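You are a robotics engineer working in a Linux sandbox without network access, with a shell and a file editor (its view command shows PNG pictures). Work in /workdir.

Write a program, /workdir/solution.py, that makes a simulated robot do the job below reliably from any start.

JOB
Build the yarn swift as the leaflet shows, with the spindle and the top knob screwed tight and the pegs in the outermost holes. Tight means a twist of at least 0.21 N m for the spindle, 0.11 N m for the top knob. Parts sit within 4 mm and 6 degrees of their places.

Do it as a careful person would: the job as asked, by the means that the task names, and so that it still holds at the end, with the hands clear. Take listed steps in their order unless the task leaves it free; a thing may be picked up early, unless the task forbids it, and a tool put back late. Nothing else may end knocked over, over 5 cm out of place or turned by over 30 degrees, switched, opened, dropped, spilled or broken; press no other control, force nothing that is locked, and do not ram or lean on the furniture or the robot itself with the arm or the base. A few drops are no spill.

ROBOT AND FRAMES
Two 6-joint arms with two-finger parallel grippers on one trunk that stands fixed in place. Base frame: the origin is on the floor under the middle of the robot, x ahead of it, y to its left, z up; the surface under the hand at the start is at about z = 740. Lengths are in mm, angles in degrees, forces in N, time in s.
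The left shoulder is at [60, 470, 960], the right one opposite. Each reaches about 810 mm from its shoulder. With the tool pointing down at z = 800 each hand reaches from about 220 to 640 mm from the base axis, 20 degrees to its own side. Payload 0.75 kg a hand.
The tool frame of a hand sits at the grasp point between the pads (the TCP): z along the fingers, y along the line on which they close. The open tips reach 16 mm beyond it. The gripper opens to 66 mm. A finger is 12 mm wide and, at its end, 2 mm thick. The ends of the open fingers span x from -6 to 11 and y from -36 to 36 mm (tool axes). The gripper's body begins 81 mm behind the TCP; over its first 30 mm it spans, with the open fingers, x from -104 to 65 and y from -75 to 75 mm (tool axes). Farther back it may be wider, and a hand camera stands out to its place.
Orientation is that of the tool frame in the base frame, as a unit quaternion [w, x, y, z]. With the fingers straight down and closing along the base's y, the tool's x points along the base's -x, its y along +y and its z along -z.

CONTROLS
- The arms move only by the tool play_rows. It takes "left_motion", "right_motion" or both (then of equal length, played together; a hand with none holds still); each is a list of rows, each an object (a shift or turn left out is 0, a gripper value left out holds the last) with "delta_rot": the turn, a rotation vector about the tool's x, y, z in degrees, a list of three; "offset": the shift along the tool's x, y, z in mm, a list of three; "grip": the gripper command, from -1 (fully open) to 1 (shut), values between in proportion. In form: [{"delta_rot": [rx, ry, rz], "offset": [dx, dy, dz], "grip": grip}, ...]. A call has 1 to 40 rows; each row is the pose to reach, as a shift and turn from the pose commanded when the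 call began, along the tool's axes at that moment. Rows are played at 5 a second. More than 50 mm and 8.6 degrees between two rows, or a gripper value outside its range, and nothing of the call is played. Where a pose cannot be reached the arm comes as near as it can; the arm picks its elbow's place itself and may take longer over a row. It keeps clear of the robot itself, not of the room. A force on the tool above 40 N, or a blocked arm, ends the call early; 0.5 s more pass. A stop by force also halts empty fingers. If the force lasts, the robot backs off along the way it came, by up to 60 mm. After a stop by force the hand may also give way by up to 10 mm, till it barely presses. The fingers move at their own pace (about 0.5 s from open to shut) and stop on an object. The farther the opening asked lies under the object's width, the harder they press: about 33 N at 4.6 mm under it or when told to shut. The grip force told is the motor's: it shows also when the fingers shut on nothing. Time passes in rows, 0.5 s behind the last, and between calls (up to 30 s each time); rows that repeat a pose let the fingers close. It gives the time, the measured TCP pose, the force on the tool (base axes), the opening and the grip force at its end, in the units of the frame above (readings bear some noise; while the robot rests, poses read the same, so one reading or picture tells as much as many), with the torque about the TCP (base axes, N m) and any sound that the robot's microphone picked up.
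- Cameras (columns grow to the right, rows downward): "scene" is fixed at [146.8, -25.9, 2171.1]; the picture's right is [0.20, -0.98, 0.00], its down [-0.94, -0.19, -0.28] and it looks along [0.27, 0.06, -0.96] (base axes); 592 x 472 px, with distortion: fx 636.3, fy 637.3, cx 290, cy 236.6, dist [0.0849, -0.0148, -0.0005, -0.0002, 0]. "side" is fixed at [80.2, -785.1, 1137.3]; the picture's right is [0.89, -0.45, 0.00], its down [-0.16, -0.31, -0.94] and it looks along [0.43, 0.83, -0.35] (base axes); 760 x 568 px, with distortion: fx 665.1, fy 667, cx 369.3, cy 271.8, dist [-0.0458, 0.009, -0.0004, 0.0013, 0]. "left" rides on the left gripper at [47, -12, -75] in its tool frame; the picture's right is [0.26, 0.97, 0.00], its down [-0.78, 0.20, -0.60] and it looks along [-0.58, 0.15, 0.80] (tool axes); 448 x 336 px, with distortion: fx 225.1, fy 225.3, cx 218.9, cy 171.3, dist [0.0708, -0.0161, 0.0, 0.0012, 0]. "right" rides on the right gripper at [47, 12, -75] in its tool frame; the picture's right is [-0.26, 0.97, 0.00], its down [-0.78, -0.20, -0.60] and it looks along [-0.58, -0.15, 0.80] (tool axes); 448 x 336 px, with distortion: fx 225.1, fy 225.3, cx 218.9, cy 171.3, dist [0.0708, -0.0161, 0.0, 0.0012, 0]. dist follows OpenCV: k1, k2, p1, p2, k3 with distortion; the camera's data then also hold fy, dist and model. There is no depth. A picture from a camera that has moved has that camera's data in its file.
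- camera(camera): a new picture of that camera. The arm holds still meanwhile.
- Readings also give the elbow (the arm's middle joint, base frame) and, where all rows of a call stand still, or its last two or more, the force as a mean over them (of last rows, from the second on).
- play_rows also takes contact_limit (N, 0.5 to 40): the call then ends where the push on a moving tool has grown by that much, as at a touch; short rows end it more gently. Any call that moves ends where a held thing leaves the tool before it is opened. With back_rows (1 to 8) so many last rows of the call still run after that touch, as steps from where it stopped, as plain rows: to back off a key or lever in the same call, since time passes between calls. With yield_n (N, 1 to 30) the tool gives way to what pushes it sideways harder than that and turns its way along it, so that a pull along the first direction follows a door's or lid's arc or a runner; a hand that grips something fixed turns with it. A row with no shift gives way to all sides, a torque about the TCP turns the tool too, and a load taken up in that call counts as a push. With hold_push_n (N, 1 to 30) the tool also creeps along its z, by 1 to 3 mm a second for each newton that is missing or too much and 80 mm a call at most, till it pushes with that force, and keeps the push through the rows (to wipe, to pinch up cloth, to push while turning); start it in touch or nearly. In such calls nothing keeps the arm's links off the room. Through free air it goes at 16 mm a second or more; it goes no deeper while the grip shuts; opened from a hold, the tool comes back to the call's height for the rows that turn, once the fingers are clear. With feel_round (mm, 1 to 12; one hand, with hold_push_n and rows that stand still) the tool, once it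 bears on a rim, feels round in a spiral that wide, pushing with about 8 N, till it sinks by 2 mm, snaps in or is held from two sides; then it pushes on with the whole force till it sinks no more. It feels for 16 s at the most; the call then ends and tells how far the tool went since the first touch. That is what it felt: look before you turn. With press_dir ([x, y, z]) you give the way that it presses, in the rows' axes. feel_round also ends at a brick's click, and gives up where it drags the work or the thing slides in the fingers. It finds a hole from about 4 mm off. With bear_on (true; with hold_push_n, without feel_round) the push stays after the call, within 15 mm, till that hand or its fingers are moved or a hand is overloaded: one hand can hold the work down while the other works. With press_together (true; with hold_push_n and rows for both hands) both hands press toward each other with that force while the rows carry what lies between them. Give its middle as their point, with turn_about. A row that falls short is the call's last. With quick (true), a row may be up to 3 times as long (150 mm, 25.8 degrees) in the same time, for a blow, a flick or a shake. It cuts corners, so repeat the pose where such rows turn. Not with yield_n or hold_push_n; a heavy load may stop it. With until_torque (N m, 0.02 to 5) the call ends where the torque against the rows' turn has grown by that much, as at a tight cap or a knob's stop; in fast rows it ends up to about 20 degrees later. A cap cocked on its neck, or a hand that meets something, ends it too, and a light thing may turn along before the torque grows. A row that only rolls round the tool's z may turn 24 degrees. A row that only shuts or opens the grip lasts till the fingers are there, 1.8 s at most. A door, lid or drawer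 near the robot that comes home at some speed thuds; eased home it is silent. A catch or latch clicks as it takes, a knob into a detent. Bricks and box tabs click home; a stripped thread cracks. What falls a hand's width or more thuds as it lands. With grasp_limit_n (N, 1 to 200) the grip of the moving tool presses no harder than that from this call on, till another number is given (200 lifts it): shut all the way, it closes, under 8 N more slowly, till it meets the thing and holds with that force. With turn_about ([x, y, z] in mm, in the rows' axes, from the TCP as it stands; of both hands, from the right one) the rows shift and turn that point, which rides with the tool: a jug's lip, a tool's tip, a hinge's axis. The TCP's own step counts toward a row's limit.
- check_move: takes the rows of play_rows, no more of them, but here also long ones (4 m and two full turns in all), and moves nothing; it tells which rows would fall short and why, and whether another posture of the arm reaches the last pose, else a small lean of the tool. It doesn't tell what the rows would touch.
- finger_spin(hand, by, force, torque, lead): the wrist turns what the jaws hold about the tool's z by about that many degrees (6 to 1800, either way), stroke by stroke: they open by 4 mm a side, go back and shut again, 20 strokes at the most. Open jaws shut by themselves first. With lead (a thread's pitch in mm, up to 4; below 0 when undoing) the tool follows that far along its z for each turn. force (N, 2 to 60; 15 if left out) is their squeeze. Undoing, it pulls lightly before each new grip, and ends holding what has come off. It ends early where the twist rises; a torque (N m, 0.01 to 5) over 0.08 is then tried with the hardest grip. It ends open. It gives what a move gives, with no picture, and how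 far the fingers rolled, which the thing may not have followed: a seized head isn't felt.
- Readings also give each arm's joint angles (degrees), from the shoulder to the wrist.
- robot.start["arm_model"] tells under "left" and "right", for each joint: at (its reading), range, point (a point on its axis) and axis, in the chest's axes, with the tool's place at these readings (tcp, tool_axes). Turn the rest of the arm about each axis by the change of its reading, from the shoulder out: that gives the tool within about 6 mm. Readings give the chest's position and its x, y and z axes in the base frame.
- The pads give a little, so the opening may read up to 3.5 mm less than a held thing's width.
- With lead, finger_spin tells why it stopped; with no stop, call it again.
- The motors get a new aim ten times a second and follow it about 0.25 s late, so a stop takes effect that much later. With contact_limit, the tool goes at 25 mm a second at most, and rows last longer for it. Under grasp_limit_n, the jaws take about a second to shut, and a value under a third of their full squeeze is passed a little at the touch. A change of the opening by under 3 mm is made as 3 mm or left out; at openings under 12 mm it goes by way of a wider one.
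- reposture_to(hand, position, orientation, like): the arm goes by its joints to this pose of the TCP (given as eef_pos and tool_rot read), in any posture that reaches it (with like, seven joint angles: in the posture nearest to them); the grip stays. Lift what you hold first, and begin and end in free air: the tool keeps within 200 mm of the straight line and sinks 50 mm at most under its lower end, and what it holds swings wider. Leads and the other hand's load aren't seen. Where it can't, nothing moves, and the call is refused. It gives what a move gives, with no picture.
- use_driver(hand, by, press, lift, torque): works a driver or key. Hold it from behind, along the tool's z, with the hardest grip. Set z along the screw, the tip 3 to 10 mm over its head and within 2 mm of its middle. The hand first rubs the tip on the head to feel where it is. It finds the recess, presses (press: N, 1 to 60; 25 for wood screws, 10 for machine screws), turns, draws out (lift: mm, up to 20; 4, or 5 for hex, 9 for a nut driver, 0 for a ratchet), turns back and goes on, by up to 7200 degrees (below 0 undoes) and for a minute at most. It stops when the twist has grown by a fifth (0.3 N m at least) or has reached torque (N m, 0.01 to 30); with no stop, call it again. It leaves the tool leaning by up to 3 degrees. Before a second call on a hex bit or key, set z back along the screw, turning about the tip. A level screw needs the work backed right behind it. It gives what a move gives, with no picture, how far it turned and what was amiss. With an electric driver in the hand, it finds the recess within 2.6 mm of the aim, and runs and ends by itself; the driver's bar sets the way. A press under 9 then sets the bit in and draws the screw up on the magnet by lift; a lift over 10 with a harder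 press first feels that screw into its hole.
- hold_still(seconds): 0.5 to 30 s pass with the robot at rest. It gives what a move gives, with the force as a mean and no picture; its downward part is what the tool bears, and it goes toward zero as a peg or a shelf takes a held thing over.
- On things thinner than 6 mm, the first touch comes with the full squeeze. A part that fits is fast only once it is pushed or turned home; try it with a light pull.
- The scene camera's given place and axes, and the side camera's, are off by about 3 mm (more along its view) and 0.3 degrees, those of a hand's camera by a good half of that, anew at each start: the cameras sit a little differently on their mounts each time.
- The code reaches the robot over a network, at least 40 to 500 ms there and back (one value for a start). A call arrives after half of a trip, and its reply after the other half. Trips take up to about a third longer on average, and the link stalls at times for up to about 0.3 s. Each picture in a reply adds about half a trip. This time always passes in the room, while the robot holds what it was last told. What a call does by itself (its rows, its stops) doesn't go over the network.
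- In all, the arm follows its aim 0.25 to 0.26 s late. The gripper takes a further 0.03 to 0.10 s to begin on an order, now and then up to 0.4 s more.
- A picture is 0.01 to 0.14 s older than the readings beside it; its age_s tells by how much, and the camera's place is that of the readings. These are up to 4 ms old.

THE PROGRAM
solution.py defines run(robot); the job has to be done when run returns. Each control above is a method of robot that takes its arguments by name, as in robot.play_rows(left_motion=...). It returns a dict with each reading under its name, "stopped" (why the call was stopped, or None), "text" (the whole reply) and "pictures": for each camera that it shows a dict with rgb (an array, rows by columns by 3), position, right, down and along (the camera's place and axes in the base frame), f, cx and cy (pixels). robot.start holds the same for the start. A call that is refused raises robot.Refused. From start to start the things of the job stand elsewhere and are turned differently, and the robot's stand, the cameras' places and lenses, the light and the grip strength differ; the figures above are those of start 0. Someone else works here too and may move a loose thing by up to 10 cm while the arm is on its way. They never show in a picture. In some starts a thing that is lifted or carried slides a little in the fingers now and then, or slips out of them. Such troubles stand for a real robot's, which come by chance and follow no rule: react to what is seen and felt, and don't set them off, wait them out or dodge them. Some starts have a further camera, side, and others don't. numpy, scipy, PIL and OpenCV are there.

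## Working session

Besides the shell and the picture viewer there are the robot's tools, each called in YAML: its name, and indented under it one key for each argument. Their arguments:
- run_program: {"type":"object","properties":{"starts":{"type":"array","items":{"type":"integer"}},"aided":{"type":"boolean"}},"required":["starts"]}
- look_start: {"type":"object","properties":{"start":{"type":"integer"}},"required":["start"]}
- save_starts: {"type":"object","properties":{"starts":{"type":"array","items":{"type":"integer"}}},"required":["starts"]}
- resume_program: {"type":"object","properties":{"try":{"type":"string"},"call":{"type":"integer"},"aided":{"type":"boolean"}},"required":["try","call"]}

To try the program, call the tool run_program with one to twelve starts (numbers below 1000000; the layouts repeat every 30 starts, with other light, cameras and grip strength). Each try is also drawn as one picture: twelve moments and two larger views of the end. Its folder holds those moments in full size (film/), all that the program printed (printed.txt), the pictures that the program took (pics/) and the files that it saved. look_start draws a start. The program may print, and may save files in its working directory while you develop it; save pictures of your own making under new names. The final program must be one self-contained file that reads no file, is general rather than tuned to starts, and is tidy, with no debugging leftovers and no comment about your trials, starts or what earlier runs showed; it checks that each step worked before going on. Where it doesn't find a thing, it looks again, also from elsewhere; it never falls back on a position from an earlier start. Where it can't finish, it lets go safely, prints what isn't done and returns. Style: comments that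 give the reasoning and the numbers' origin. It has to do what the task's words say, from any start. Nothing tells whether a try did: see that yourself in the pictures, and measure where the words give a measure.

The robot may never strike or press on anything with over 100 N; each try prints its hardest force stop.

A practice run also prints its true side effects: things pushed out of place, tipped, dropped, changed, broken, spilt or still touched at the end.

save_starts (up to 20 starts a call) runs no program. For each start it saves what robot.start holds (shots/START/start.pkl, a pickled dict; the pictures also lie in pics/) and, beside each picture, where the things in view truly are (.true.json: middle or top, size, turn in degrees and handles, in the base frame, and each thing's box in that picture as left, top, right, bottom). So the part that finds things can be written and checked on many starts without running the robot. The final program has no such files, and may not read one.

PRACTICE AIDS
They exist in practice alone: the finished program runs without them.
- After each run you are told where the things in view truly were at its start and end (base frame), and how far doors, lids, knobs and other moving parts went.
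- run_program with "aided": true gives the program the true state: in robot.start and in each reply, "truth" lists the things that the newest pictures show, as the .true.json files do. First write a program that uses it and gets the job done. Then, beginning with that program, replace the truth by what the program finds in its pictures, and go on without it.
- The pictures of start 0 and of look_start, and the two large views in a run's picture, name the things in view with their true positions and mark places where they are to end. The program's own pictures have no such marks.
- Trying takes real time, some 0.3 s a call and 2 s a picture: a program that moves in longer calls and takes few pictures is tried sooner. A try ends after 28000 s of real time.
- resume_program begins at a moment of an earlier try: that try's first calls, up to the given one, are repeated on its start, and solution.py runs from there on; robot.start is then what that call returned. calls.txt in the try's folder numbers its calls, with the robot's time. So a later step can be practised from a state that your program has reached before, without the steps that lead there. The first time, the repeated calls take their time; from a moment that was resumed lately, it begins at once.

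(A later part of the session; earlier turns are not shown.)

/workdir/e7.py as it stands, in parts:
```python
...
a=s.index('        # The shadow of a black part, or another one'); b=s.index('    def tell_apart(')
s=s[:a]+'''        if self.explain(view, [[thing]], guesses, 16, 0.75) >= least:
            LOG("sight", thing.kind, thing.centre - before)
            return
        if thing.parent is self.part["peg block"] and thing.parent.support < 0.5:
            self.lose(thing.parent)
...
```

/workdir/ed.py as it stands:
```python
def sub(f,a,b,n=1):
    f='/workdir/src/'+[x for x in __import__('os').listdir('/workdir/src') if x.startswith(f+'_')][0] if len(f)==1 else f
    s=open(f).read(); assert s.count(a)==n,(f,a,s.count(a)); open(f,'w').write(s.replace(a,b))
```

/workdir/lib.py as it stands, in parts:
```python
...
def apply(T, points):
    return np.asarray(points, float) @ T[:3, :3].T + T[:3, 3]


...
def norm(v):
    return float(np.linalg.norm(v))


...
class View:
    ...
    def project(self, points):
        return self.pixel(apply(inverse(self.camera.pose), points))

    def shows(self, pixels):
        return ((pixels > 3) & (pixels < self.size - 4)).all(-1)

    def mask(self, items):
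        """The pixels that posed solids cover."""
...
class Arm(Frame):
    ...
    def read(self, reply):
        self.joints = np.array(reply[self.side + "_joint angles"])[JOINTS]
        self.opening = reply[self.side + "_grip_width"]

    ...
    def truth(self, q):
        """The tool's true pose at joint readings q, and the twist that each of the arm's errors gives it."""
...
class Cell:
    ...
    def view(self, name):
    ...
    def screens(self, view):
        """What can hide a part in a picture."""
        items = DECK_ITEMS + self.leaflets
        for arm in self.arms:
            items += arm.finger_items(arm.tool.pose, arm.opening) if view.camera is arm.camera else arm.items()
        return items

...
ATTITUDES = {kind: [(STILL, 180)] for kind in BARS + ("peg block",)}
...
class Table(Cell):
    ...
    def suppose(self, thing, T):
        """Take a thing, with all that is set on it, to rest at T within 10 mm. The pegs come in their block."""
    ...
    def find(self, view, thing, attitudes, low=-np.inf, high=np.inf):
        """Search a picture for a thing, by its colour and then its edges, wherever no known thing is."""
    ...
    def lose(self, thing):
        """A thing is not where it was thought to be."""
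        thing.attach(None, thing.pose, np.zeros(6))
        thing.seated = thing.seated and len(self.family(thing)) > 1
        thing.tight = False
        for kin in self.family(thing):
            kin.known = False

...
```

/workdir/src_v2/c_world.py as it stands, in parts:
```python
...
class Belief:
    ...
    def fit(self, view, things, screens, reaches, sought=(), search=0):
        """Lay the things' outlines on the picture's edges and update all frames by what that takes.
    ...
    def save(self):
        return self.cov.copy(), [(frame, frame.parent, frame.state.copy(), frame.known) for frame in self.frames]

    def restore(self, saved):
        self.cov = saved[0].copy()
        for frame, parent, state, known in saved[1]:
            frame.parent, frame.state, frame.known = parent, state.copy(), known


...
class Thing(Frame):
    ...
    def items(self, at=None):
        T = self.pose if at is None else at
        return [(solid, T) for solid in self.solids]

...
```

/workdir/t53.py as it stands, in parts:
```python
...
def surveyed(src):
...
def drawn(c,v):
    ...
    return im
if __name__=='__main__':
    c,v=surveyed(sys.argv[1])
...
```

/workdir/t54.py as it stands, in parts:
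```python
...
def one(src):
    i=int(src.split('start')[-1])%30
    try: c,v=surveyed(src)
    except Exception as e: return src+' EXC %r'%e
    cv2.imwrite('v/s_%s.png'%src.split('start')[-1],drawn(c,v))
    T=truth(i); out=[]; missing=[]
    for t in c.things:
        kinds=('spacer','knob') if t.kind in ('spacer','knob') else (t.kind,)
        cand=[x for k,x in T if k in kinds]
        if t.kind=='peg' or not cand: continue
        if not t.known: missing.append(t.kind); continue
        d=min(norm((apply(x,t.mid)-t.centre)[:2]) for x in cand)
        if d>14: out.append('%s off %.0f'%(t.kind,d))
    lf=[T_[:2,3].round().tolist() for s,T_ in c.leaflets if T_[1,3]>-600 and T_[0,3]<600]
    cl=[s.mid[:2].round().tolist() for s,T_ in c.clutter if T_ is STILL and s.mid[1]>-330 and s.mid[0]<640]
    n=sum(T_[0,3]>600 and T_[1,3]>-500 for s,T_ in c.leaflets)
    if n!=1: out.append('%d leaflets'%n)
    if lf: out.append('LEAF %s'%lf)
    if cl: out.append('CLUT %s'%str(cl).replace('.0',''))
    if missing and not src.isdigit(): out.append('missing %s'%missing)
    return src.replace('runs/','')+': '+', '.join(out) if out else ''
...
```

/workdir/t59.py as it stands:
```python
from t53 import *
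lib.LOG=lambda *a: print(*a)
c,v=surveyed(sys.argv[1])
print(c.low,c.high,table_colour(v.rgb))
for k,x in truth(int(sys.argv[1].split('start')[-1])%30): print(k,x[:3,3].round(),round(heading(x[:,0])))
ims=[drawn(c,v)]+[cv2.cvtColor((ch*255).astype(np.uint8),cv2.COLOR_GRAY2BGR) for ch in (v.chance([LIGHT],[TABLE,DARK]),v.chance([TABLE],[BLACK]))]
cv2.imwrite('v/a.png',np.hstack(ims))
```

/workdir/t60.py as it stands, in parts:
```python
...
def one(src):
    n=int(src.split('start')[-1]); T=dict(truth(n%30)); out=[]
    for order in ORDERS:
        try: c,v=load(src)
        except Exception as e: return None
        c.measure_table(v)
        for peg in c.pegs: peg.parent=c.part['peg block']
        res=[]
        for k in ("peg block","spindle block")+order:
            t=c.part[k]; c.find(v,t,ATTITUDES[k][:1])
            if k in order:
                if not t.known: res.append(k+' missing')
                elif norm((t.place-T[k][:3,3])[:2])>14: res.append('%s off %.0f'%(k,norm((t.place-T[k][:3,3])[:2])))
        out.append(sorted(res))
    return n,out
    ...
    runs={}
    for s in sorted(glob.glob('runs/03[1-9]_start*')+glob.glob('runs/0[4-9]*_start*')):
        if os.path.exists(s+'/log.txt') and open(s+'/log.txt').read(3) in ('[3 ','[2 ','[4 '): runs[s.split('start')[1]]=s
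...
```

View /workdir/runs/051_start234/film.png

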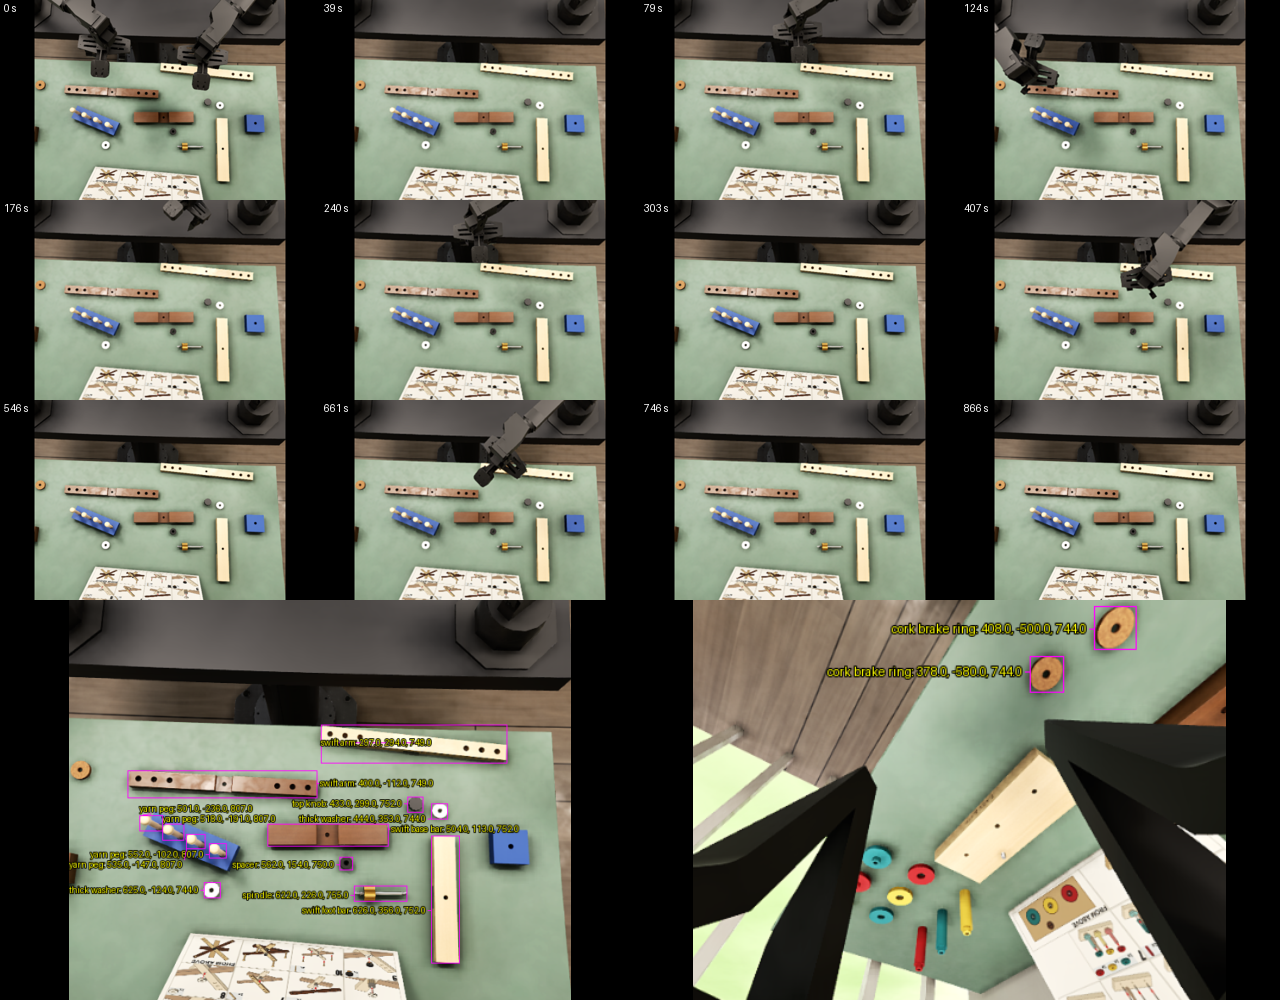

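```bash
cd /workdir; export OMP_NUM_THREADS=1 OPENBLAS_NUM_THREADS=1; grep -n "def save" -A22 src/c_world.py; grep -n "class Thing" -A75 src/c_world.py | grep -n "def \|known"; grep -n '"base bar"\|"dark arm"' src/a_geometry.py src/c_world.py | head; cat > /tmp/e.py <<'EOF'
from ed import sub
sub('f', '''    def shown(self, view):
''', '''    def find_twin(self, view, dark, light):
        """Glare makes dark wood pass for light, and shade light for dark. So where only one of two bars of the same
        outline is found, look for a second of its colour; the brighter of them is the light one."""
        if dark.known == light.known:
            return
        (missing, found), saved = sorted((dark, light), key=lambda bar: bar.known), self.belief.save()
        self.suppose(missing, found.pose)
        self.lose(found)
        twice = self.find(view, found, ATTITUDES[found.kind])
        poses = sorted((dark.pose, light.pose), key=lambda T: np.median(view.grey[view.mask(dark.items(T)) > 0]))
        self.belief.restore(saved)
        if twice:
            self.suppose(dark, poses[0])
            self.suppose(light, poses[1])
            self.belief.fit(view, [dark, light], self.screens(view), (6, 4, 3, 3))

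    def shown(self, view):
''')
sub('f', '''            if thing.kind == "spindle":
''', '''            if thing.kind == "spindle":
                self.find_twin(view, self.dark, self.part["light arm"])
                self.find_twin(view, self.base, self.part["foot bar"])
''')
EOF
PYTHONPATH=. python3 /tmp/e.py; python3 build.py dev_log.py; for s in runs/051_start234 runs/051_start279 279; do python3 t59.py $s | grep "^find .* \(arm\|bar\)" | cut -c1-200; done; python3 t54.py 234 279;  grep -n "find " runs/051_start279/log.txt | head -20 | cut -c1-200
```

```text
67:    def save(self):
68-        return self.cov.copy(), [(frame, frame.parent, frame.state.copy(), frame.known) for frame in self.frames]
69-
70-    def restore(self, saved):
71-        self.cov = saved[0].copy()
72-        for frame, parent, state, known in saved[1]:
73-            frame.parent, frame.state, frame.known = parent, state.copy(), known
74-
75-
76-class Frame:
77-    """A pose relative to a parent frame; its errors are shifts and turns along the parent's axes."""
78-    mid, known = np.zeros(3), False
79-
80-    def __init__(self, belief, parent, state, sigma):
81-        self.parent, self.state = parent, state
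82-        belief.enter(self, sigma)
83-
84-    @property
85-    def pose(self):
86-        return self.parent.pose @ self.state if self.parent else self.state
87-
88-    @property
89-    def place(self):
2:132-    def __init__(self, belief, kind):
13:143-    def support(self):
17:147-    def root(self):
20:150-    def items(self, at=None):
24:154-    def lay(self, world_pose, doubt):
28:158-        self.known = True
src/a_geometry.py:152:    "base bar": lap_bar(250, 44, 24, DARK, True),
src/a_geometry.py:154:    "dark arm": lap_bar(400, 34, 18, DARK, True, PEG_HOLES),
src/a_geometry.py:166:BARS = ("base bar", "foot bar", "dark arm", "light arm")
find light arm True [(0.55, 0.82, array([ 405., -114.])), (0.46, 0.87, array([301., 291.]))]
find dark arm False [(0.58, 0.38, array([507.,  38.])), (0.51, 0.35, array([500., 186.])), (0.38, 0.31, array([511., -60.]))]
find foot bar True [(0.69, 0.95, array([630., 356.]))]
find base bar True [(0.9, 0.85, array([508., 112.]))]
find light arm True [(0.46, 0.87, array([301., 291.]))]
find light arm False [(0.62, 0.33, array([316., 382.])), (0.58, 0.34, array([303., 256.])), (0.41, 0.1, array([324., 479.]))]
find dark arm True [(0.94, 0.76, array([218., 295.])), (0.9, 0.82, array([ 226., -207.]))]
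find foot bar True [(0.91, 0.82, array([304., 307.]))]
find base bar True [(0.93, 0.93, array([380.,  17.]))]
find dark arm True [(0.94, 0.77, array([217., 296.])), (0.73, 0.43, array([217., 391.]))]
find light arm False [(0.78, 0.45, array([321., 384.])), (0.59, 0.35, array([310., 279.])), (0.53, 0.3, array([325., 487.]))]
find dark arm True [(0.89, 0.73, array([222., 296.])), (0.86, 0.76, array([ 230., -207.])), (0.75, 0.58, array([221., 407.]))]
find foot bar True [(0.89, 0.78, array([308., 309.])), (0.71, 0.64, array([315., 371.]))]
find base bar True [(0.89, 0.9, array([384.,  16.]))]
find dark arm True [(0.91, 0.73, array([222., 295.])), (0.77, 0.58, array([221., 409.]))]
2 
1:[3 9] find peg block True [(0.71, 0.85, array([ 401., -286.]))]
2:[3 9] find spindle block True [(0.94, 0.99, array([415., 438.]))]
3:[3 9] find light arm False [(0.62, 0.33, array([316., 382.])), (0.58, 0.34, array([303., 256.])), (0.41, 0.1, array([324., 479.]))]
4:[3 9] find dark arm True [(0.94, 0.76, array([218., 295.])), (0.9, 0.82, array([ 226., -207.]))]
5:[3 9] find foot bar True [(0.91, 0.82, array([304., 307.]))]
6:[3 9] find base bar True [(0.93, 0.93, array([380.,  17.]))]
7:[3 9] find spindle True [(0.46, 0.89, array([484., 162.]))]
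8:[3 9] find washer True [(0.77, 0.7, array([394., 211.])), (0.74, 0.69, array([501.,  22.]))]
9:[3 9] find washer True [(0.74, 0.69, array([501.,  22.]))]
10:[3 9] find spacer True [(0.87, 0.72, array([476.,  96.])), (0.76, 0.7, array([566., 105.]))]
11:[3 9] find knob True [(0.73, 1.0, array([563., 104.]))]
22:[22 66] find light arm True [(0.32, 0.74, array([218., 295.])), (0.24, 0.39, array([219., 186.]))]
```

```bash
cd /workdir; export OMP_NUM_THREADS=1 OPENBLAS_NUM_THREADS=1; cat > t61.py <<'EOF'
"""Survey on many pictures: wrong or missed finds of parts that are plainly visible."""
from t53 import *
import os
from multiprocessing import Pool
def one(src):
    n=int(src.split('start')[-1])
    try: c,v=surveyed(src)
    except Exception as e: return src+' EXC %r'%e
    cv2.imwrite('v/s_%s.png'%n,drawn(c,v))
    T=truth(n%30); out=[]
    robot=v.mask([i for i in c.screens(v) if not any(i is l for l in c.leaflets)])>0
    def visible(t,x):
        m=v.mask(t.items(x))>0
        return 1-robot[m].mean() if m.any() and v.shows(v.project(apply(x,t.mid))) else 0
    for k,x in T:
        if k=='peg': continue
        t0=c.part[k]; vis=visible(t0,x)
        if vis<0.9: continue
        same=[t for t in c.things if t.known and t.kind==k]
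        d=min([norm((apply(x,t.mid)-t.centre)[:2]) for t in same]+[9999])
        if d>24:
            other=[t.kind for t in c.things if t.known and t.kind!='peg' and norm((apply(x,t0.mid)-t.centre)[:2])<24]
            hidden=[k2 for k2,x2 in T if k2 in other and visible(c.part[k2],x2)<0.9]
            out.append('%s %s%s'%(k,'missed' if d==9999 or k=='washer' else 'off %.0f'%d,' as %s%s'%(other[0],' (hidden)' if hidden else '') if other else ''))
    lf=[T_[:2,3].round().tolist() for s,T_ in c.leaflets if T_[1,3]>-600 and T_[0,3]<570]
    if not any(T_[0,3]>570 and T_[1,3]>-500 for s,T_ in c.leaflets): out.append('no leaflet')
    if lf: out.append('LEAF %s'%lf)
    return src.replace('runs/','')+': '+', '.join(out) if out else ''
if __name__=='__main__':
    runs={}
    for s in sorted(glob.glob('runs/03[1-9]_start*')+glob.glob('runs/0[4-9]*_start*')):
        if os.path.exists(s+'/log.txt') and open(s+'/log.txt').read(3) in ('[3 ','[2 ','[4 '): runs[s.split('start')[1]]=s
    src=list(runs.values())+sorted((s for s in os.listdir('shots') if s not in runs),key=int)
    if len(sys.argv)>1: src=[runs.get(s,s) for s in sys.argv[1:]]
    with Pool(2) as p: print(len(src),'\n'.join(x[:150] for x in p.map(one,src,1) if x))
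EOF
python3 t61.py 231 232; nohup python3 t61.py > mc/sv1.txt 2>&1 &
```

```text
2 231: spacer off 268 as knob, knob off 277 as spacer
```

run_program:
  starts: [234]

```text
start 234: the program ran to its end; ended at 1455 s after 838 calls; force stops 0; side effects: none; picture: runs/052_start234/film.png
truly, at the start (base frame, mm): swift base bar middle [504.0, 113.0, 752.0], turned -88.0 degrees; swift foot bar middle [626.0, 356.0, 752.0], turned 0.0 degrees; spacer middle [562.0, 154.0, 750.0], turned 14.0 degrees; thick washer middle [625.0, -124.0, 744.0], turned 171.0 degrees; swift arm middle [400.0, -112.0, 749.0], turned -91.0 degrees; swift arm middle [297.0, 294.0, 749.0], turned 85.0 degrees; thick washer middle [444.0, 353.0, 744.0], turned -154.0 degrees; yarn peg middle [552.0, -102.0, 807.0], turned -111.0 degrees; yarn peg middle [535.0, -147.0, 807.0], turned -111.0 degrees; yarn peg middle [518.0, -191.0, 807.0], turned -111.0 degrees; yarn peg middle [501.0, -236.0, 807.0], turned -111.0 degrees; spindle middle [622.0, 226.0, 755.0], turned 92.0 degrees; top knob middle [433.0, 299.0, 752.0], turned -3.0 degrees; peg block middle [526.0, -169.0, 755.0], turned -111.0 degrees; spindle block middle [518.0, 490.0, 754.0], turned -90.0 degrees; cork brake ring middle [378.0, -420.0, 744.0], turned -90.0 degrees
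truly, at the end (base frame, mm): swift base bar middle [510.0, 147.0, 752.0], turned -101.0 degrees; swift foot bar middle [509.0, 147.0, 752.0], turned -11.0 degrees; spacer middle [509.0, 147.0, 796.0], turned -16.0 degrees; thick washer middle [510.0, 148.0, 836.0], turned -73.0 degrees; swift arm middle [509.0, 148.0, 823.0], turned 56.0 degrees; swift arm middle [509.0, 148.0, 823.0], turned -34.0 degrees; thick washer middle [509.0, 147.0, 810.0], turned -37.0 degrees; yarn peg middle [409.0, -3.0, 876.0], turned -78.0 degrees; yarn peg middle [360.0, 250.0, 876.0], turned 157.0 degrees; yarn peg middle [610.0, 298.0, 876.0], turned 101.0 degrees; yarn peg middle [659.0, 45.0, 876.0], turned 25.0 degrees; spindle middle [510.0, 147.0, 798.0], turned 179.0 degrees; top knob middle [510.0, 147.0, 853.0], turned 66.0 degrees; cork brake ring middle [378.0, -580.0, 744.0], turned -90.0 degrees; yarn guide post middle [508.0, -590.0, 808.0], turned -90.0 degrees; cork brake ring middle [408.0, -500.0, 744.0], turned -90.0 degrees
The swift is built.
```

```bash
cd /workdir; sleep 200; while pgrep -f t61.py >/dev/null; do sleep 10; done; cat mc/sv1.txt; grep -c RETRY runs/05[12]*/log.txt; grep "TROUBLE\|tight at" runs/05[12]*/log.txt | grep -v "051_start234" | cut -c1-170
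```

```text
171 032_start14: spacer off 166 as knob, knob off 167 as spacer
032_start5: spacer off 62 as knob, knob off 57 as spacer
033_start32: spacer off 248 as knob, knob off 252 as spacer
033_start52: spacer off 161 as knob, knob off 169 as spacer
034_start61: spacer off 152 as knob, knob off 152 as spacer
034_start64: spacer off 286 as knob, knob off 283 as spacer
034_start68: spacer off 152 as knob, knob off 151 as spacer
034_start75: spacer off 326 as knob, knob off 309 as spacer
036_start108: spacer off 203 as knob, knob off 213 as spacer
036_start110: spacer off 456 as knob, knob off 451 as spacer
036_start114: spacer off 192 as knob, knob off 198 as spacer
036_start115: spacer off 209 as knob, knob off 212 as spacer
039_start125: spacer off 63 as knob, knob off 61 as spacer
040_start136: spacer off 119 as knob, knob off 111 as spacer
040_start139: spacer off 142 as knob, knob off 138 as spacer
040_start141: spacer off 281 as knob, knob off 260 as spacer
051_start178: spacer off 187 as knob, knob off 186 as spacer
051_start290: spacer off 458 as knob, knob off 451 as spacer
1: knob off 775 as spacer (hidden)
2: knob off 511 as spacer (hidden)
6: knob off 178 as spacer (hidden)
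8: spacer off 149 as knob, knob off 151 as spacer
11: knob off 718 as spacer (hidden)
12: knob off 401
15: spacer off 327 as knob, knob off 314 as spacer
16: spacer off 795
17: knob off 801 as spacer (hidden)
20: spacer off 449, knob off 223 as spacer
21: spacer off 275 as knob, knob off 266 as spacer
23: knob off 466 as spacer (hidden)
26: spacer off 80 as knob, knob off 76 as spacer
27: spacer off 211, knob off 33 as spacer
28: knob off 186 as spacer (hidden)
29: knob off 122 as spacer (hidden)
204: spacer off 201 as knob, knob off 186 as spacer
207: knob missed as spacer (hidden)
208: knob off 239 as spacer (hidden)
209: knob off 112 as spacer (hidden)
211: spacer off 147 as knob, knob off 155 as spacer
212: knob missed as spacer (hidden)
216: spacer off 221 as knob (hidden)
222: spacer off 180 as knob, knob off 175 as spacer
223: spacer off 248 as knob, knob off 230 as spacer
224: knob off 1031 as spacer (hidden)
225: spacer off 327 as knob, knob off 311 as spacer
227: spacer off 149 as knob, knob off 151 as spacer
231: spacer off 268 as knob, knob off 277 as spacer
235: knob off 1022 as spacer (hidden)
236: spacer off 79 as knob, knob off 79 as spacer
238: knob off 344 as spacer (hidden)
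239: spacer off 152 as knob, knob off 160 as spacer
241: knob off 775 as spacer (hidden)
242: knob missed as spacer (hidden)
246: spacer off 239 as knob, knob off 240 as spacer
248: spacer off 157 as knob, knob off 145 as spacer
250: knob missed as spacer (hidden)
251: spacer off 257 as knob, knob off 242 as spacer
252: spacer off 183 as knob, knob off 177 as spacer
253: spacer off 238 as knob, knob off 232 as spacer
254: knob off 164 as spacer (hidden)
256: knob off 349 as spacer (hidden)
257: knob off 839 as spacer (hidden)
261: spacer off 271 as knob, knob off 271 as spacer
263: spacer off 71 as knob, knob off 68 as spacer
266: knob off 80 as spacer (hidden)
268: knob off 1031 as spacer (hidden)
271: spacer off 152 as knob, knob off 153 as spacer
274: spacer off 282 as knob, knob off 289 as spacer
276: spacer off 240 as knob, knob off 240 as spacer
277: knob off 863
278: spacer off 146 as knob, knob off 153 as spacer
280: knob off 737 as spacer (hidden)
282: spacer off 810 as knob, knob off 177
283: knob missed as spacer (hidden)
284: spacer off 170 as knob, knob off 163 as spacer
285: knob off 696 as spacer (hidden)
287: spacer off 154 as knob, knob off 149 as spacer
289: spacer off 137 as knob, knob off 146 as spacer
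291: knob off 139 as spacer (hidden)
293: knob off 765 as spacer (hidden)
295: spacer off 211 as knob, knob off 210 as spacer
296: spacer off 73 as knob, knob off 83 as spacer
298: knob off 191 as spacer (hidden)
runs/051_start178/log.txt:1
runs/051_start210/log.txt:1
runs/051_start234/log.txt:0
runs/051_start279/log.txt:5
runs/051_start290/log.txt:5
runs/052_start234/log.txt:2
runs/051_start178/log.txt:[270 569] tight at 4.97
runs/051_start178/log.txt:[578 1173] tight at 101.51
runs/051_start210/log.txt:[193 350] TROUBLE spindle the spindle is not seen on the swift 
runs/051_start210/log.txt:[249 485] tight at 5.34
runs/051_start210/log.txt:[568 1064] tight at 101.36
runs/051_start279/log.txt:[238 487] tight at 5.52
runs/051_start279/log.txt:[590 1139] tight at 100.6
runs/051_start279/log.txt:[677 1264] TROUBLE peg the peg is not seen on the swift 
runs/051_start279/log.txt:[776 1431] TROUBLE peg the peg or its place is not seen as expected 
runs/051_start290/log.txt:[207 508] tight at 5.06
runs/051_start290/log.txt:[247 594] TROUBLE washer the washer lies otherwise than was planned for 
runs/051_start290/log.txt:[537 1224] tight at 100.55
runs/052_start234/log.txt:[368 640] tight at 4.65
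runs/052_start234/log.txt:[494 825] TROUBLE light arm a move was stopped: stopped in row 6 (left hand): the held thing left the tool; the commanded pose is now the measur
runs/052_start234/log.txt:[683 1203] tight at 100.87
```

```bash
cd /workdir; f(){ n=$(grep -n "TROUBLE $2" runs/$1/log.txt | head -1 | cut -d: -f1); sed -n "$((n-$3)),$((n+$4))p" runs/$1/log.txt | cut -c1-190; echo ----; }; f 051_start210 spindle 16 10; f 051_start279 peg 22 10; f 052_start234 "light arm" 6 10
```

```text
[184 323] stroke 10.07 1.88 [-3.09 -0.58  1.13] [492.94 142.1  739.97] 47.91
[186 325] shut spindle 29.0 29.5
[188 338] rolled -149.4 0.09 [1.4, -2.3, 12.7]
[193 350] explain [('base bar', 77, 203, ''), ('spindle', 84, 125, '')]
[193 350] explain [('base bar', 20, 182, ''), ('spindle', 88, 121, '')]
[193 350] explain [('base bar', 13, 221, ''), ('spindle', 104, 135, '')]
[193 350] explain [('base bar', 11, 172, 'blank'), ('spindle', 86, 121, '')]
[193 350] explain [('base bar', 10, 211, ''), ('spindle', 98, 129, '')]
[193 350] explain [('base bar', 5, 169, 'blank'), ('spindle', 76, 117, '')]
[193 350] explain [('base bar', 5, 195, 'blank'), ('spindle', 86, 128, '')]
[193 350] explain [('base bar', 4, 186, 'blank'), ('spindle', 60, 106, '')]
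[193 350] explain [('base bar', 3, 198, 'blank'), ('spindle', 59, 112, '')]
[193 350] explain [('base bar', 3, 180, 'blank'), ('spindle', 72, 112, '')]
[193 350] explain [('base bar', 2, 176, 'blank'), ('spindle', 28, 99, '')]
[193 350] explain [('base bar', 3, 182, 'blank'), ('spindle', 69, 110, '')]
[193 350] explain [('base bar', 2, 198, 'blank'), ('spindle', 28, 99, '')]
[193 350] TROUBLE spindle the spindle is not seen on the swift 
[198 361] review []
[198 361] nudged [('base bar', array([-3.59,  2.11,  0.  ]))] blank []
[198 361] SAVED spindle_198 after call 198
[200 366] explain [('base bar', 190, 202, ''), ('spindle', 43, 48, '')]
[200 366] seated spindle [ 0.22 -0.03 -3.  ] [-0.18 -0.01  0.  ]
[202 371] review []
[202 371] nudged [] blank []
[202 371] SAVED spindle_screw_202 after call 202
[204 377] explain [('base bar', 229, 254, ''), ('spindle', 44, 58, '')]
[204 377] stroke 8.55 0.31 [  3.83   9.27 -69.6 ] [489.1  144.44 739.98] 46.85
----
[667 1253] lower 28 [-1.01 -1.06 26.87]
[668 1254] lower 23 [-0.14 -0.27 24.46]
[669 1255] lower 20 [ 0.66  0.32 22.05]
[670 1256] lower 18 [ 0.94  1.07 18.59]
[671 1258] lower 9 [ 1.96  0.78 12.48]
[672 1260] lower 0 [2.16 1.36 4.32]
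[673 1260] explain [('dark arm', 123, 152, '')]
[673 1260] explain [('dark arm', 122, 151, '')]
[673 1260] peg depth 0.81 11.07
[677 1264] explain [('dark arm', 146, 170, ''), ('peg', 1, 3, '')]
[677 1264] explain [('dark arm', 28, 150, ''), ('peg', 0, 17, '')]
[677 1264] explain [('dark arm', 39, 187, ''), ('peg', 1, 10, '')]
[677 1264] explain [('dark arm', 15, 192, 'blank'), ('peg', 5, 36, '')]
[677 1264] explain [('dark arm', 13, 222, 'blank'), ('peg', 0, 31, '')]
[677 1264] explain [('dark arm', 16, 221, 'blank'), ('peg', 0, 44, '')]
[677 1264] explain [('dark arm', 24, 231, 'blank'), ('peg', 0, 45, '')]
[677 1264] explain [('dark arm', 18, 255, 'blank'), ('peg', 0, 47, '')]
[677 1264] explain [('dark arm', 15, 237, 'blank'), ('peg', 1, 44, '')]
[677 1264] explain [('dark arm', 17, 260, 'blank'), ('peg', 2, 50, '')]
[677 1264] explain [('dark arm', 7, 235, 'blank'), ('peg', 1, 33, '')]
[677 1264] explain [('dark arm', 28, 259, 'blank'), ('peg', 3, 52, '')]
[677 1264] explain [('dark arm', 6, 237, 'blank'), ('peg', 1, 25, '')]
[677 1264] TROUBLE peg the peg is not seen on the swift 
[681 1275] review [('spindle', 0, 0), ('washer', 0, 0), ('spacer', 0, 0), ('peg', 1, 2)]
[681 1275] nudged [] blank []
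[681 1275] SAVED peg_681 after call 681
[683 1280] explain [('dark arm', 180, 202, ''), ('peg', 1, 23, '')]
[683 1280] explain [('dark arm', 178, 202, ''), ('peg', 1, 23, '')]
[683 1280] explain [('dark arm', 15, 162, 'blank'), ('peg', 0, 15, '')]
[683 1280] explain [('dark arm', 16, 243, 'blank'), ('peg', 0, 32, '')]
[683 1280] explain [('dark arm', 8, 147, 'blank'), ('peg', 0, 0, '')]
[683 1280] explain [('dark arm', 14, 225, 'blank'), ('peg', 0, 35, '')]
[683 1280] explain [('dark arm', 7, 127, 'blank'), ('peg', 0, 0, '')]
----
[491 820] explain [('light arm', 200, 200, '')]
[491 820] clasp [ 0.07  0.12 -0.23] [-0.17 -0.12 -0.25]
[493 822] explain [('light arm', 184, 201, '')]
[493 822] in hand [ 0.1   0.   -0.22] [ 0.01  0.06 -0.01]
[494 825] STOPPED play_rows stopped in row 6 (left hand): the held thing left the tool; the commanded pose is now the measured one
[494 825] RETRY a move was stopped: stopped in row 6 (left hand): the held thing left the tool; the commanded pose is now the measured one
[494 825] TROUBLE light arm a move was stopped: stopped in row 6 (left hand): the held thing left the tool; the commanded pose is now the measured one 
[499 832] review [('washer', 0, 0), ('spacer', 0, 0)]
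[499 832] nudged [] blank []
[499 832] find light arm True [(0.47, 0.87, array([300., 292.]))]
[499 832] SAVED lightarm_499 after call 499
[499 832] present light arm 2.45 0
[499 832] fetch light arm 2.45 ('left', 11.999845008656592, (34, 47, 0.0, False))
[501 837] explain [('light arm', 200, 200, '')]
[501 837] sight light arm [-0.23  0.23  0.  ]
[503 838] explain [('light arm', 204, 204, '')]
[503 838] sight light arm [ 0.29 -0.31  0.  ]
----
```

```bash
cd /workdir; grep -v "explain" runs/051_start279/log.txt | awk -F'[][ ]' '$2>=677' | cut -c1-170 | grep -v " lower \| in hand\| sight\| clasp\|nudged \[\] blank \[\]\|SAVED" | head -60; ls runs/051_start279 | grep "fit67[3-9]\|fit68[0-5]\|fit77[0-9]"
```

```text
[677 1264] TROUBLE peg the peg is not seen on the swift 
[681 1275] review [('spindle', 0, 0), ('washer', 0, 0), ('spacer', 0, 0), ('peg', 1, 2)]
[687 1294] seated peg [3.03 0.91 5.59] [ 1.13 -3.39  0.03]
[687 1294] present peg 0.05 0
[687 1294] fetch peg 0.05 ('left', 4.5058214477161584, (19, 32, 0.0, False))
[693 1302] shut peg 17.4 19
[698 1313] RETRY the peg or its place is not seen as expected
[700 1319] review [('light arm', 4, 109), ('dark arm', 8, 127), ('foot bar', 3, 30), ('base bar', 3, 34), ('spindle', 0, 0), ('washer', 0, 0), ('washer', 0, 6), ('spacer'
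[700 1319] nudged [] blank ['light arm', 'dark arm', 'foot bar', 'base bar']
[718 1343] peg depth 0.99 14.28
[722 1347] seated peg [ 0.54 -0.54  0.29] [-0.59 -0.6   0.  ]
[724 1351] review [('spindle', 0, 0), ('washer', 0, 0), ('spacer', 0, 0)]
[724 1351] present peg 0.04 0
[724 1351] fetch peg 0.04 ('right', 0.056100507639570196, (19, 32, 0.0, False))
[731 1361] shut peg 17.0 19
[738 1371] RETRY the peg or its place is not seen as expected
[742 1386] review [('spindle', 0, 0), ('washer', 0, 0), ('spacer', 0, 0), ('peg', 0, 0)]
[769 1424] peg depth 0.96 -0.98
[771 1427] peg depth 0.92 -9.39
[771 1427] RETRY the peg has caught on the rim of its hole
[776 1431] RETRY the peg or its place is not seen as expected
[776 1431] TROUBLE peg the peg or its place is not seen as expected 
[792 1459] review [('spindle', 0, 0), ('washer', 0, 0), ('spacer', 0, 0), ('peg', 6, 10)]
[792 1459] present peg 0.4 0
[792 1459] fetch peg 0.4 ('right', 12.003571715886494, (19, 32, 0.0, False))
[799 1469] shut peg 17.0 19
[812 1489] peg depth 0.88 16.95
[816 1493] seated peg [-0.03 -0.66  0.01] [-0.74  0.03 -0.  ]
[818 1501] review [('spindle', 0, 0), ('washer', 0, 0), ('spacer', 0, 0)]
[818 1501] present peg 1.34 90
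[825 1520] shut light arm 33.3 34
[829 1528] fetch peg 0.37 ('right', 11.960630291552889, (19, 32, 0.0, False))
[839 1546] shut peg 17.0 19
[860 1570] peg depth 0.83 13.71
[864 1574] seated peg [0.12 0.02 0.64] [-0.21 -0.17 -0.  ]
[866 1580] review [('spindle', 0, 0), ('washer', 0, 0), ('spacer', 0, 0)]
[866 1580] cpu 114.01
fit673_0.jpg
fit677_0.jpg
fit681_0.jpg
fit683_0.jpg
fit685_0.jpg
fit771_0.jpg
fit774_0.jpg
fit776_0.jpg
fit779_0.jpg
```

```bash
cd /workdir; python3 - <<'EOF'
import cv2,numpy as np
ims=[cv2.imread('runs/051_start279/fit%d_0.jpg'%n) for n in (677,683,685)]+[cv2.imread('runs/051_start279/fit%d_0.jpg'%n) for n in (774,776)]+[cv2.imread('runs/051_start210/fit193_0.jpg')]
ims=[cv2.resize(i,(600,450)) for i in ims]
cv2.imwrite('v/a.png',np.vstack([np.hstack(ims[:3]),np.hstack(ims[3:])]))
EOF
grep -n "def verify\|def check_seat\|not seen on the swift" -B22 -A14 src/i_fits.py | sed -n 1,75p
```

```text
15-    return pose(axes=rot([0, angle * np.sign(seat[0, 3]), 0]))
16-
17-
18-class Caught(Trouble):
19-    """A part has come down on a rim beside its way in."""
20-
21-
22-class Fitter(Hands):
23-    """Putting parts into and onto one another."""
24-
25-    def jolt(self, slide=1.5, root=None):
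26-        """The swift, or another carrier, has been touched: it may have slid, and the arms may have turned."""
27-        (root or self.base).doubt([slide, slide, 0, 0, 0, 2])
28-        for bar in (self.dark, self.part["light arm"]):
29-            if bar.seated:                 # the notches leave each arm 2.7 degrees of play on the other
30-                bar.doubt([0.3, 0.3, 0, 0.15, 0.15, 2])
31-
32-    def watch(self, arm, thing):
33-        """Measure a part that sits on the swift, and the swift."""
34-        cross = self.upper_cross()
35-        self.jolt()
36-        if not self.explain(self.view(arm.side), [cross, [thing]], self.turned(cross[0], 42, 7), 8):
37:            raise Trouble("the %s is not seen on the swift" % thing.kind)
38-
39-    def align(self, arm, carrier):
40-        """Measure the held part and what it is to go on; a touch may have turned that, or slid it unseen along itself."""
41-        group, root = self.upper_cross() if carrier.root is self.base else [carrier], carrier.root
42-        slid = [{root: pose(mm * group[0].pose[:3, 0]) @ root.state} for mm in (8, -8, 16, -16) if len(group) == 1]
43-        self.check_load(arm, group, guesses=self.turned(group[0], 12, 4) + slid)
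44-
45-    def lower(self, arm, goal, height, step, free=False):
46-        """Move the held part to a height over its goal; returns how far from the goal it has come to rest."""
47-        self.glide(arm, self.carry(arm, goal, height), step, free=free)
48-        LOG("lower", height, self.miss(arm, goal))
49-        return self.miss(arm, goal)
50-
51-    def hover(self, arm, carrier, seat, entry):
```

View /workdir/v/a.png

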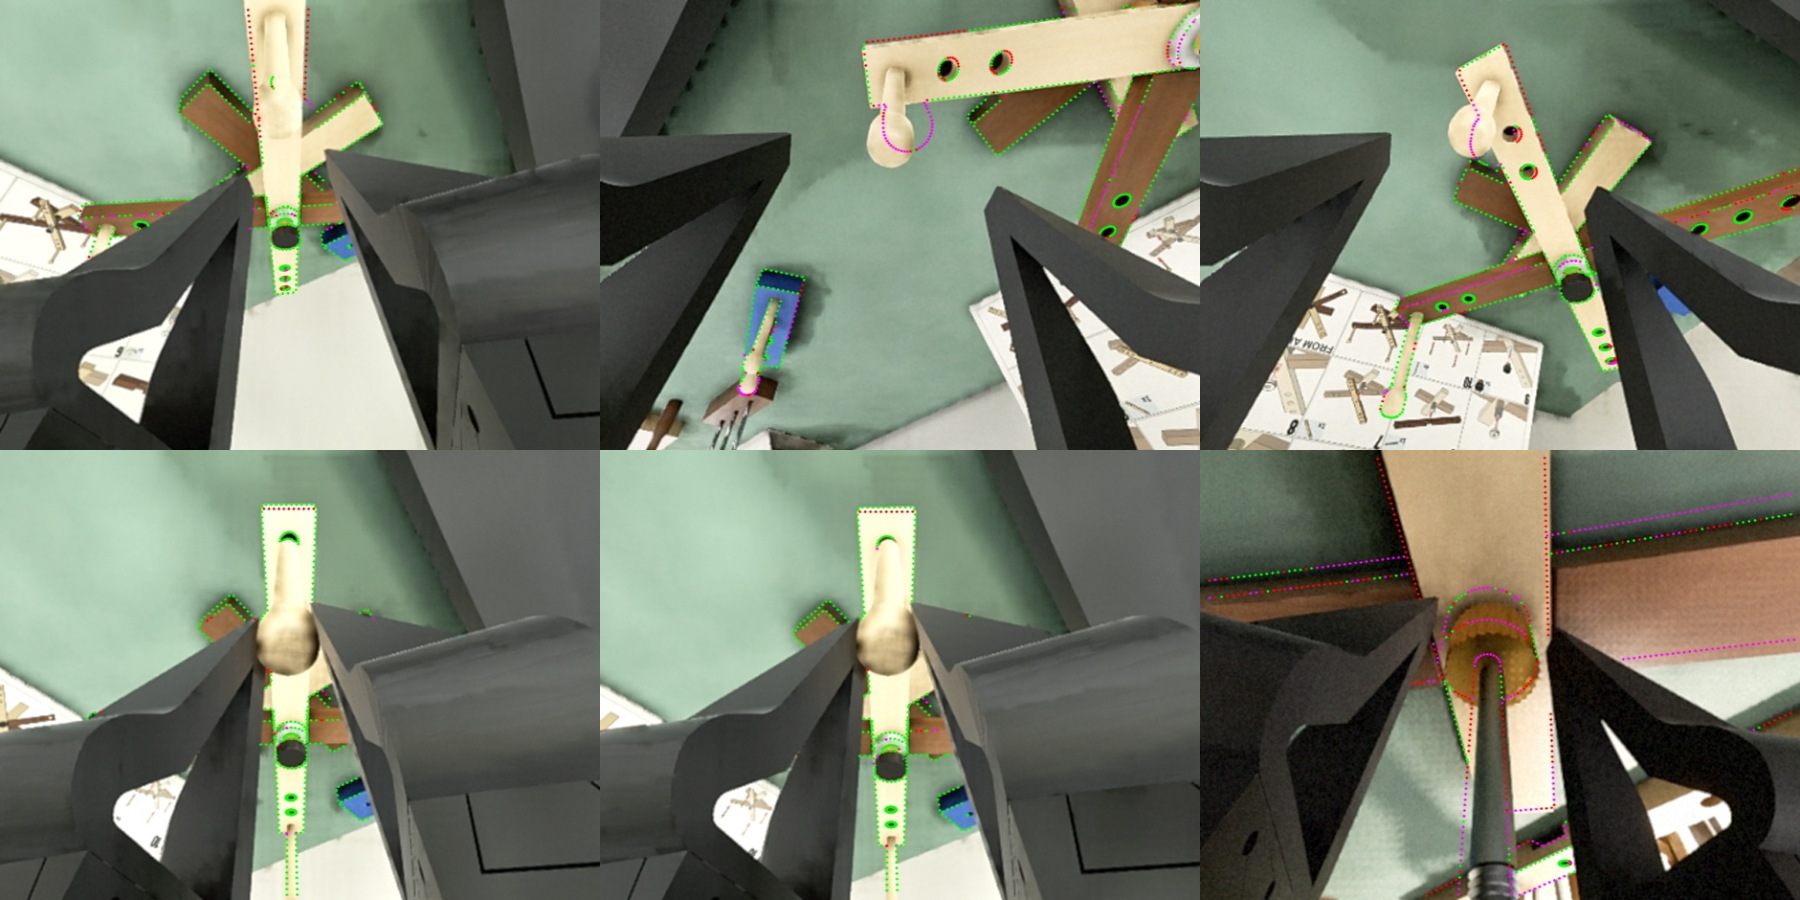

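```bash
cd /workdir; python3 final.py && cp solution.py final_v3.py; md5sum solution.py; wc -l solution.py; diff final_v2.py solution.py; grep -n "LOG\|SHOW\|DEV\|open(" solution.py | head
```

```text
unknown set()
unused {'run'}
unused attrs set()
2539 lines; long: []
3e47cc9d21998165355f1463fa1295da  solution.py
2538 solution.py
234c234
< def is_green(colours):
---
> def is_green(colours, dimmest):
236c236
<     return (green > 1.06 * red) & (green > 1.02 * blue) & (green > 60) & (blue > 0.65 * green)
---
>     return (green > 1.06 * red) & (green > 1.02 * blue) & (green > dimmest) & (blue > 0.65 * green)
242c242
<     colours = colours[is_green(colours)]
---
>     colours = colours[is_green(colours, 60)]
247a248,254
> def sunlit(rgb):
>     """Where sunlight bleaches the table. It keeps 0.9 of its green over red; paper has 0.83 of that, or is burnt out."""
>     table = table_colour(rgb)
>     red, green, blue = np.moveaxis(cv2.GaussianBlur(rgb.astype(np.float32), (0, 0), 1), -1, 0)
>     return (green > max(1.025, 0.87 * table[1] / table[0]) * red) & (green > np.maximum(blue, table[1]))
> 
> 
1099c1106,1108
<         green, seen = plan.layer(is_green(view.colour) * view.chance([TABLE], [WHITE, BLACK]), 0)
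---
>         # The near edge may lie in the shadow of the robot's stand, or in the sun.
>         top = np.maximum(view.chance([TABLE], [WHITE, BLACK]), sunlit(view.rgb))
>         green, seen = plan.layer(is_green(view.colour, 50) * top, 0)
1110c1119
<         """A leaflet is a large white patch; the long side of it that faces the robot is its lower edge."""
---
>         """A leaflet is a white patch, wider than any bar; the long side of it that faces the robot is its lower edge."""
1113c1122
<         for patch in plan.patches(view.chance([WHITE, LIGHT], [TABLE]), 110 ** 2, 5):
---
>         for patch in plan.patches(view.chance([WHITE, LIGHT], [TABLE]) * ~sunlit(view.rgb), 110 ** 2, 5):
1117c1126
<             if sides:
---
>             if sides and min(cv2.minAreaRect(patch)[1]) > 60:
1125c1134,1135
<         for patch in plan.patches(view.chance([DARK, LIGHT, WHITE, BRASS, BLUE], [TABLE, BLACK]), 22 ** 2):
---
>         foreign = view.chance([DARK, LIGHT, WHITE, BRASS, BLUE], [TABLE, BLACK]) * ~sunlit(view.rgb)
>         for patch in plan.patches(foreign, 22 ** 2):
1173a1184,1199
>     def find_twin(self, view, dark, light):
>         """Glare makes dark wood pass for light, and shade light for dark. So where only one of two bars of the same
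>         outline is found, look for a second of its colour; the brighter of them is the light one."""
>         if dark.known == light.known:
>             return
>         (missing, found), saved = sorted((dark, light), key=lambda bar: bar.known), self.belief.save()
>         self.suppose(missing, found.pose)
>         self.lose(found)
>         twice = self.find(view, found, ATTITUDES[found.kind])
>         poses = sorted((dark.pose, light.pose), key=lambda T: np.median(view.grey[view.mask(dark.items(T)) > 0]))
>         self.belief.restore(saved)
>         if twice:
>             self.suppose(dark, poses[0])
>             self.suppose(light, poses[1])
>             self.belief.fit(view, [dark, light], self.screens(view), (6, 4, 3, 3))
> 
1248a1275,1276
>                 self.find_twin(view, self.dark, self.part["light arm"])
>                 self.find_twin(view, self.base, self.part["foot bar"])
```

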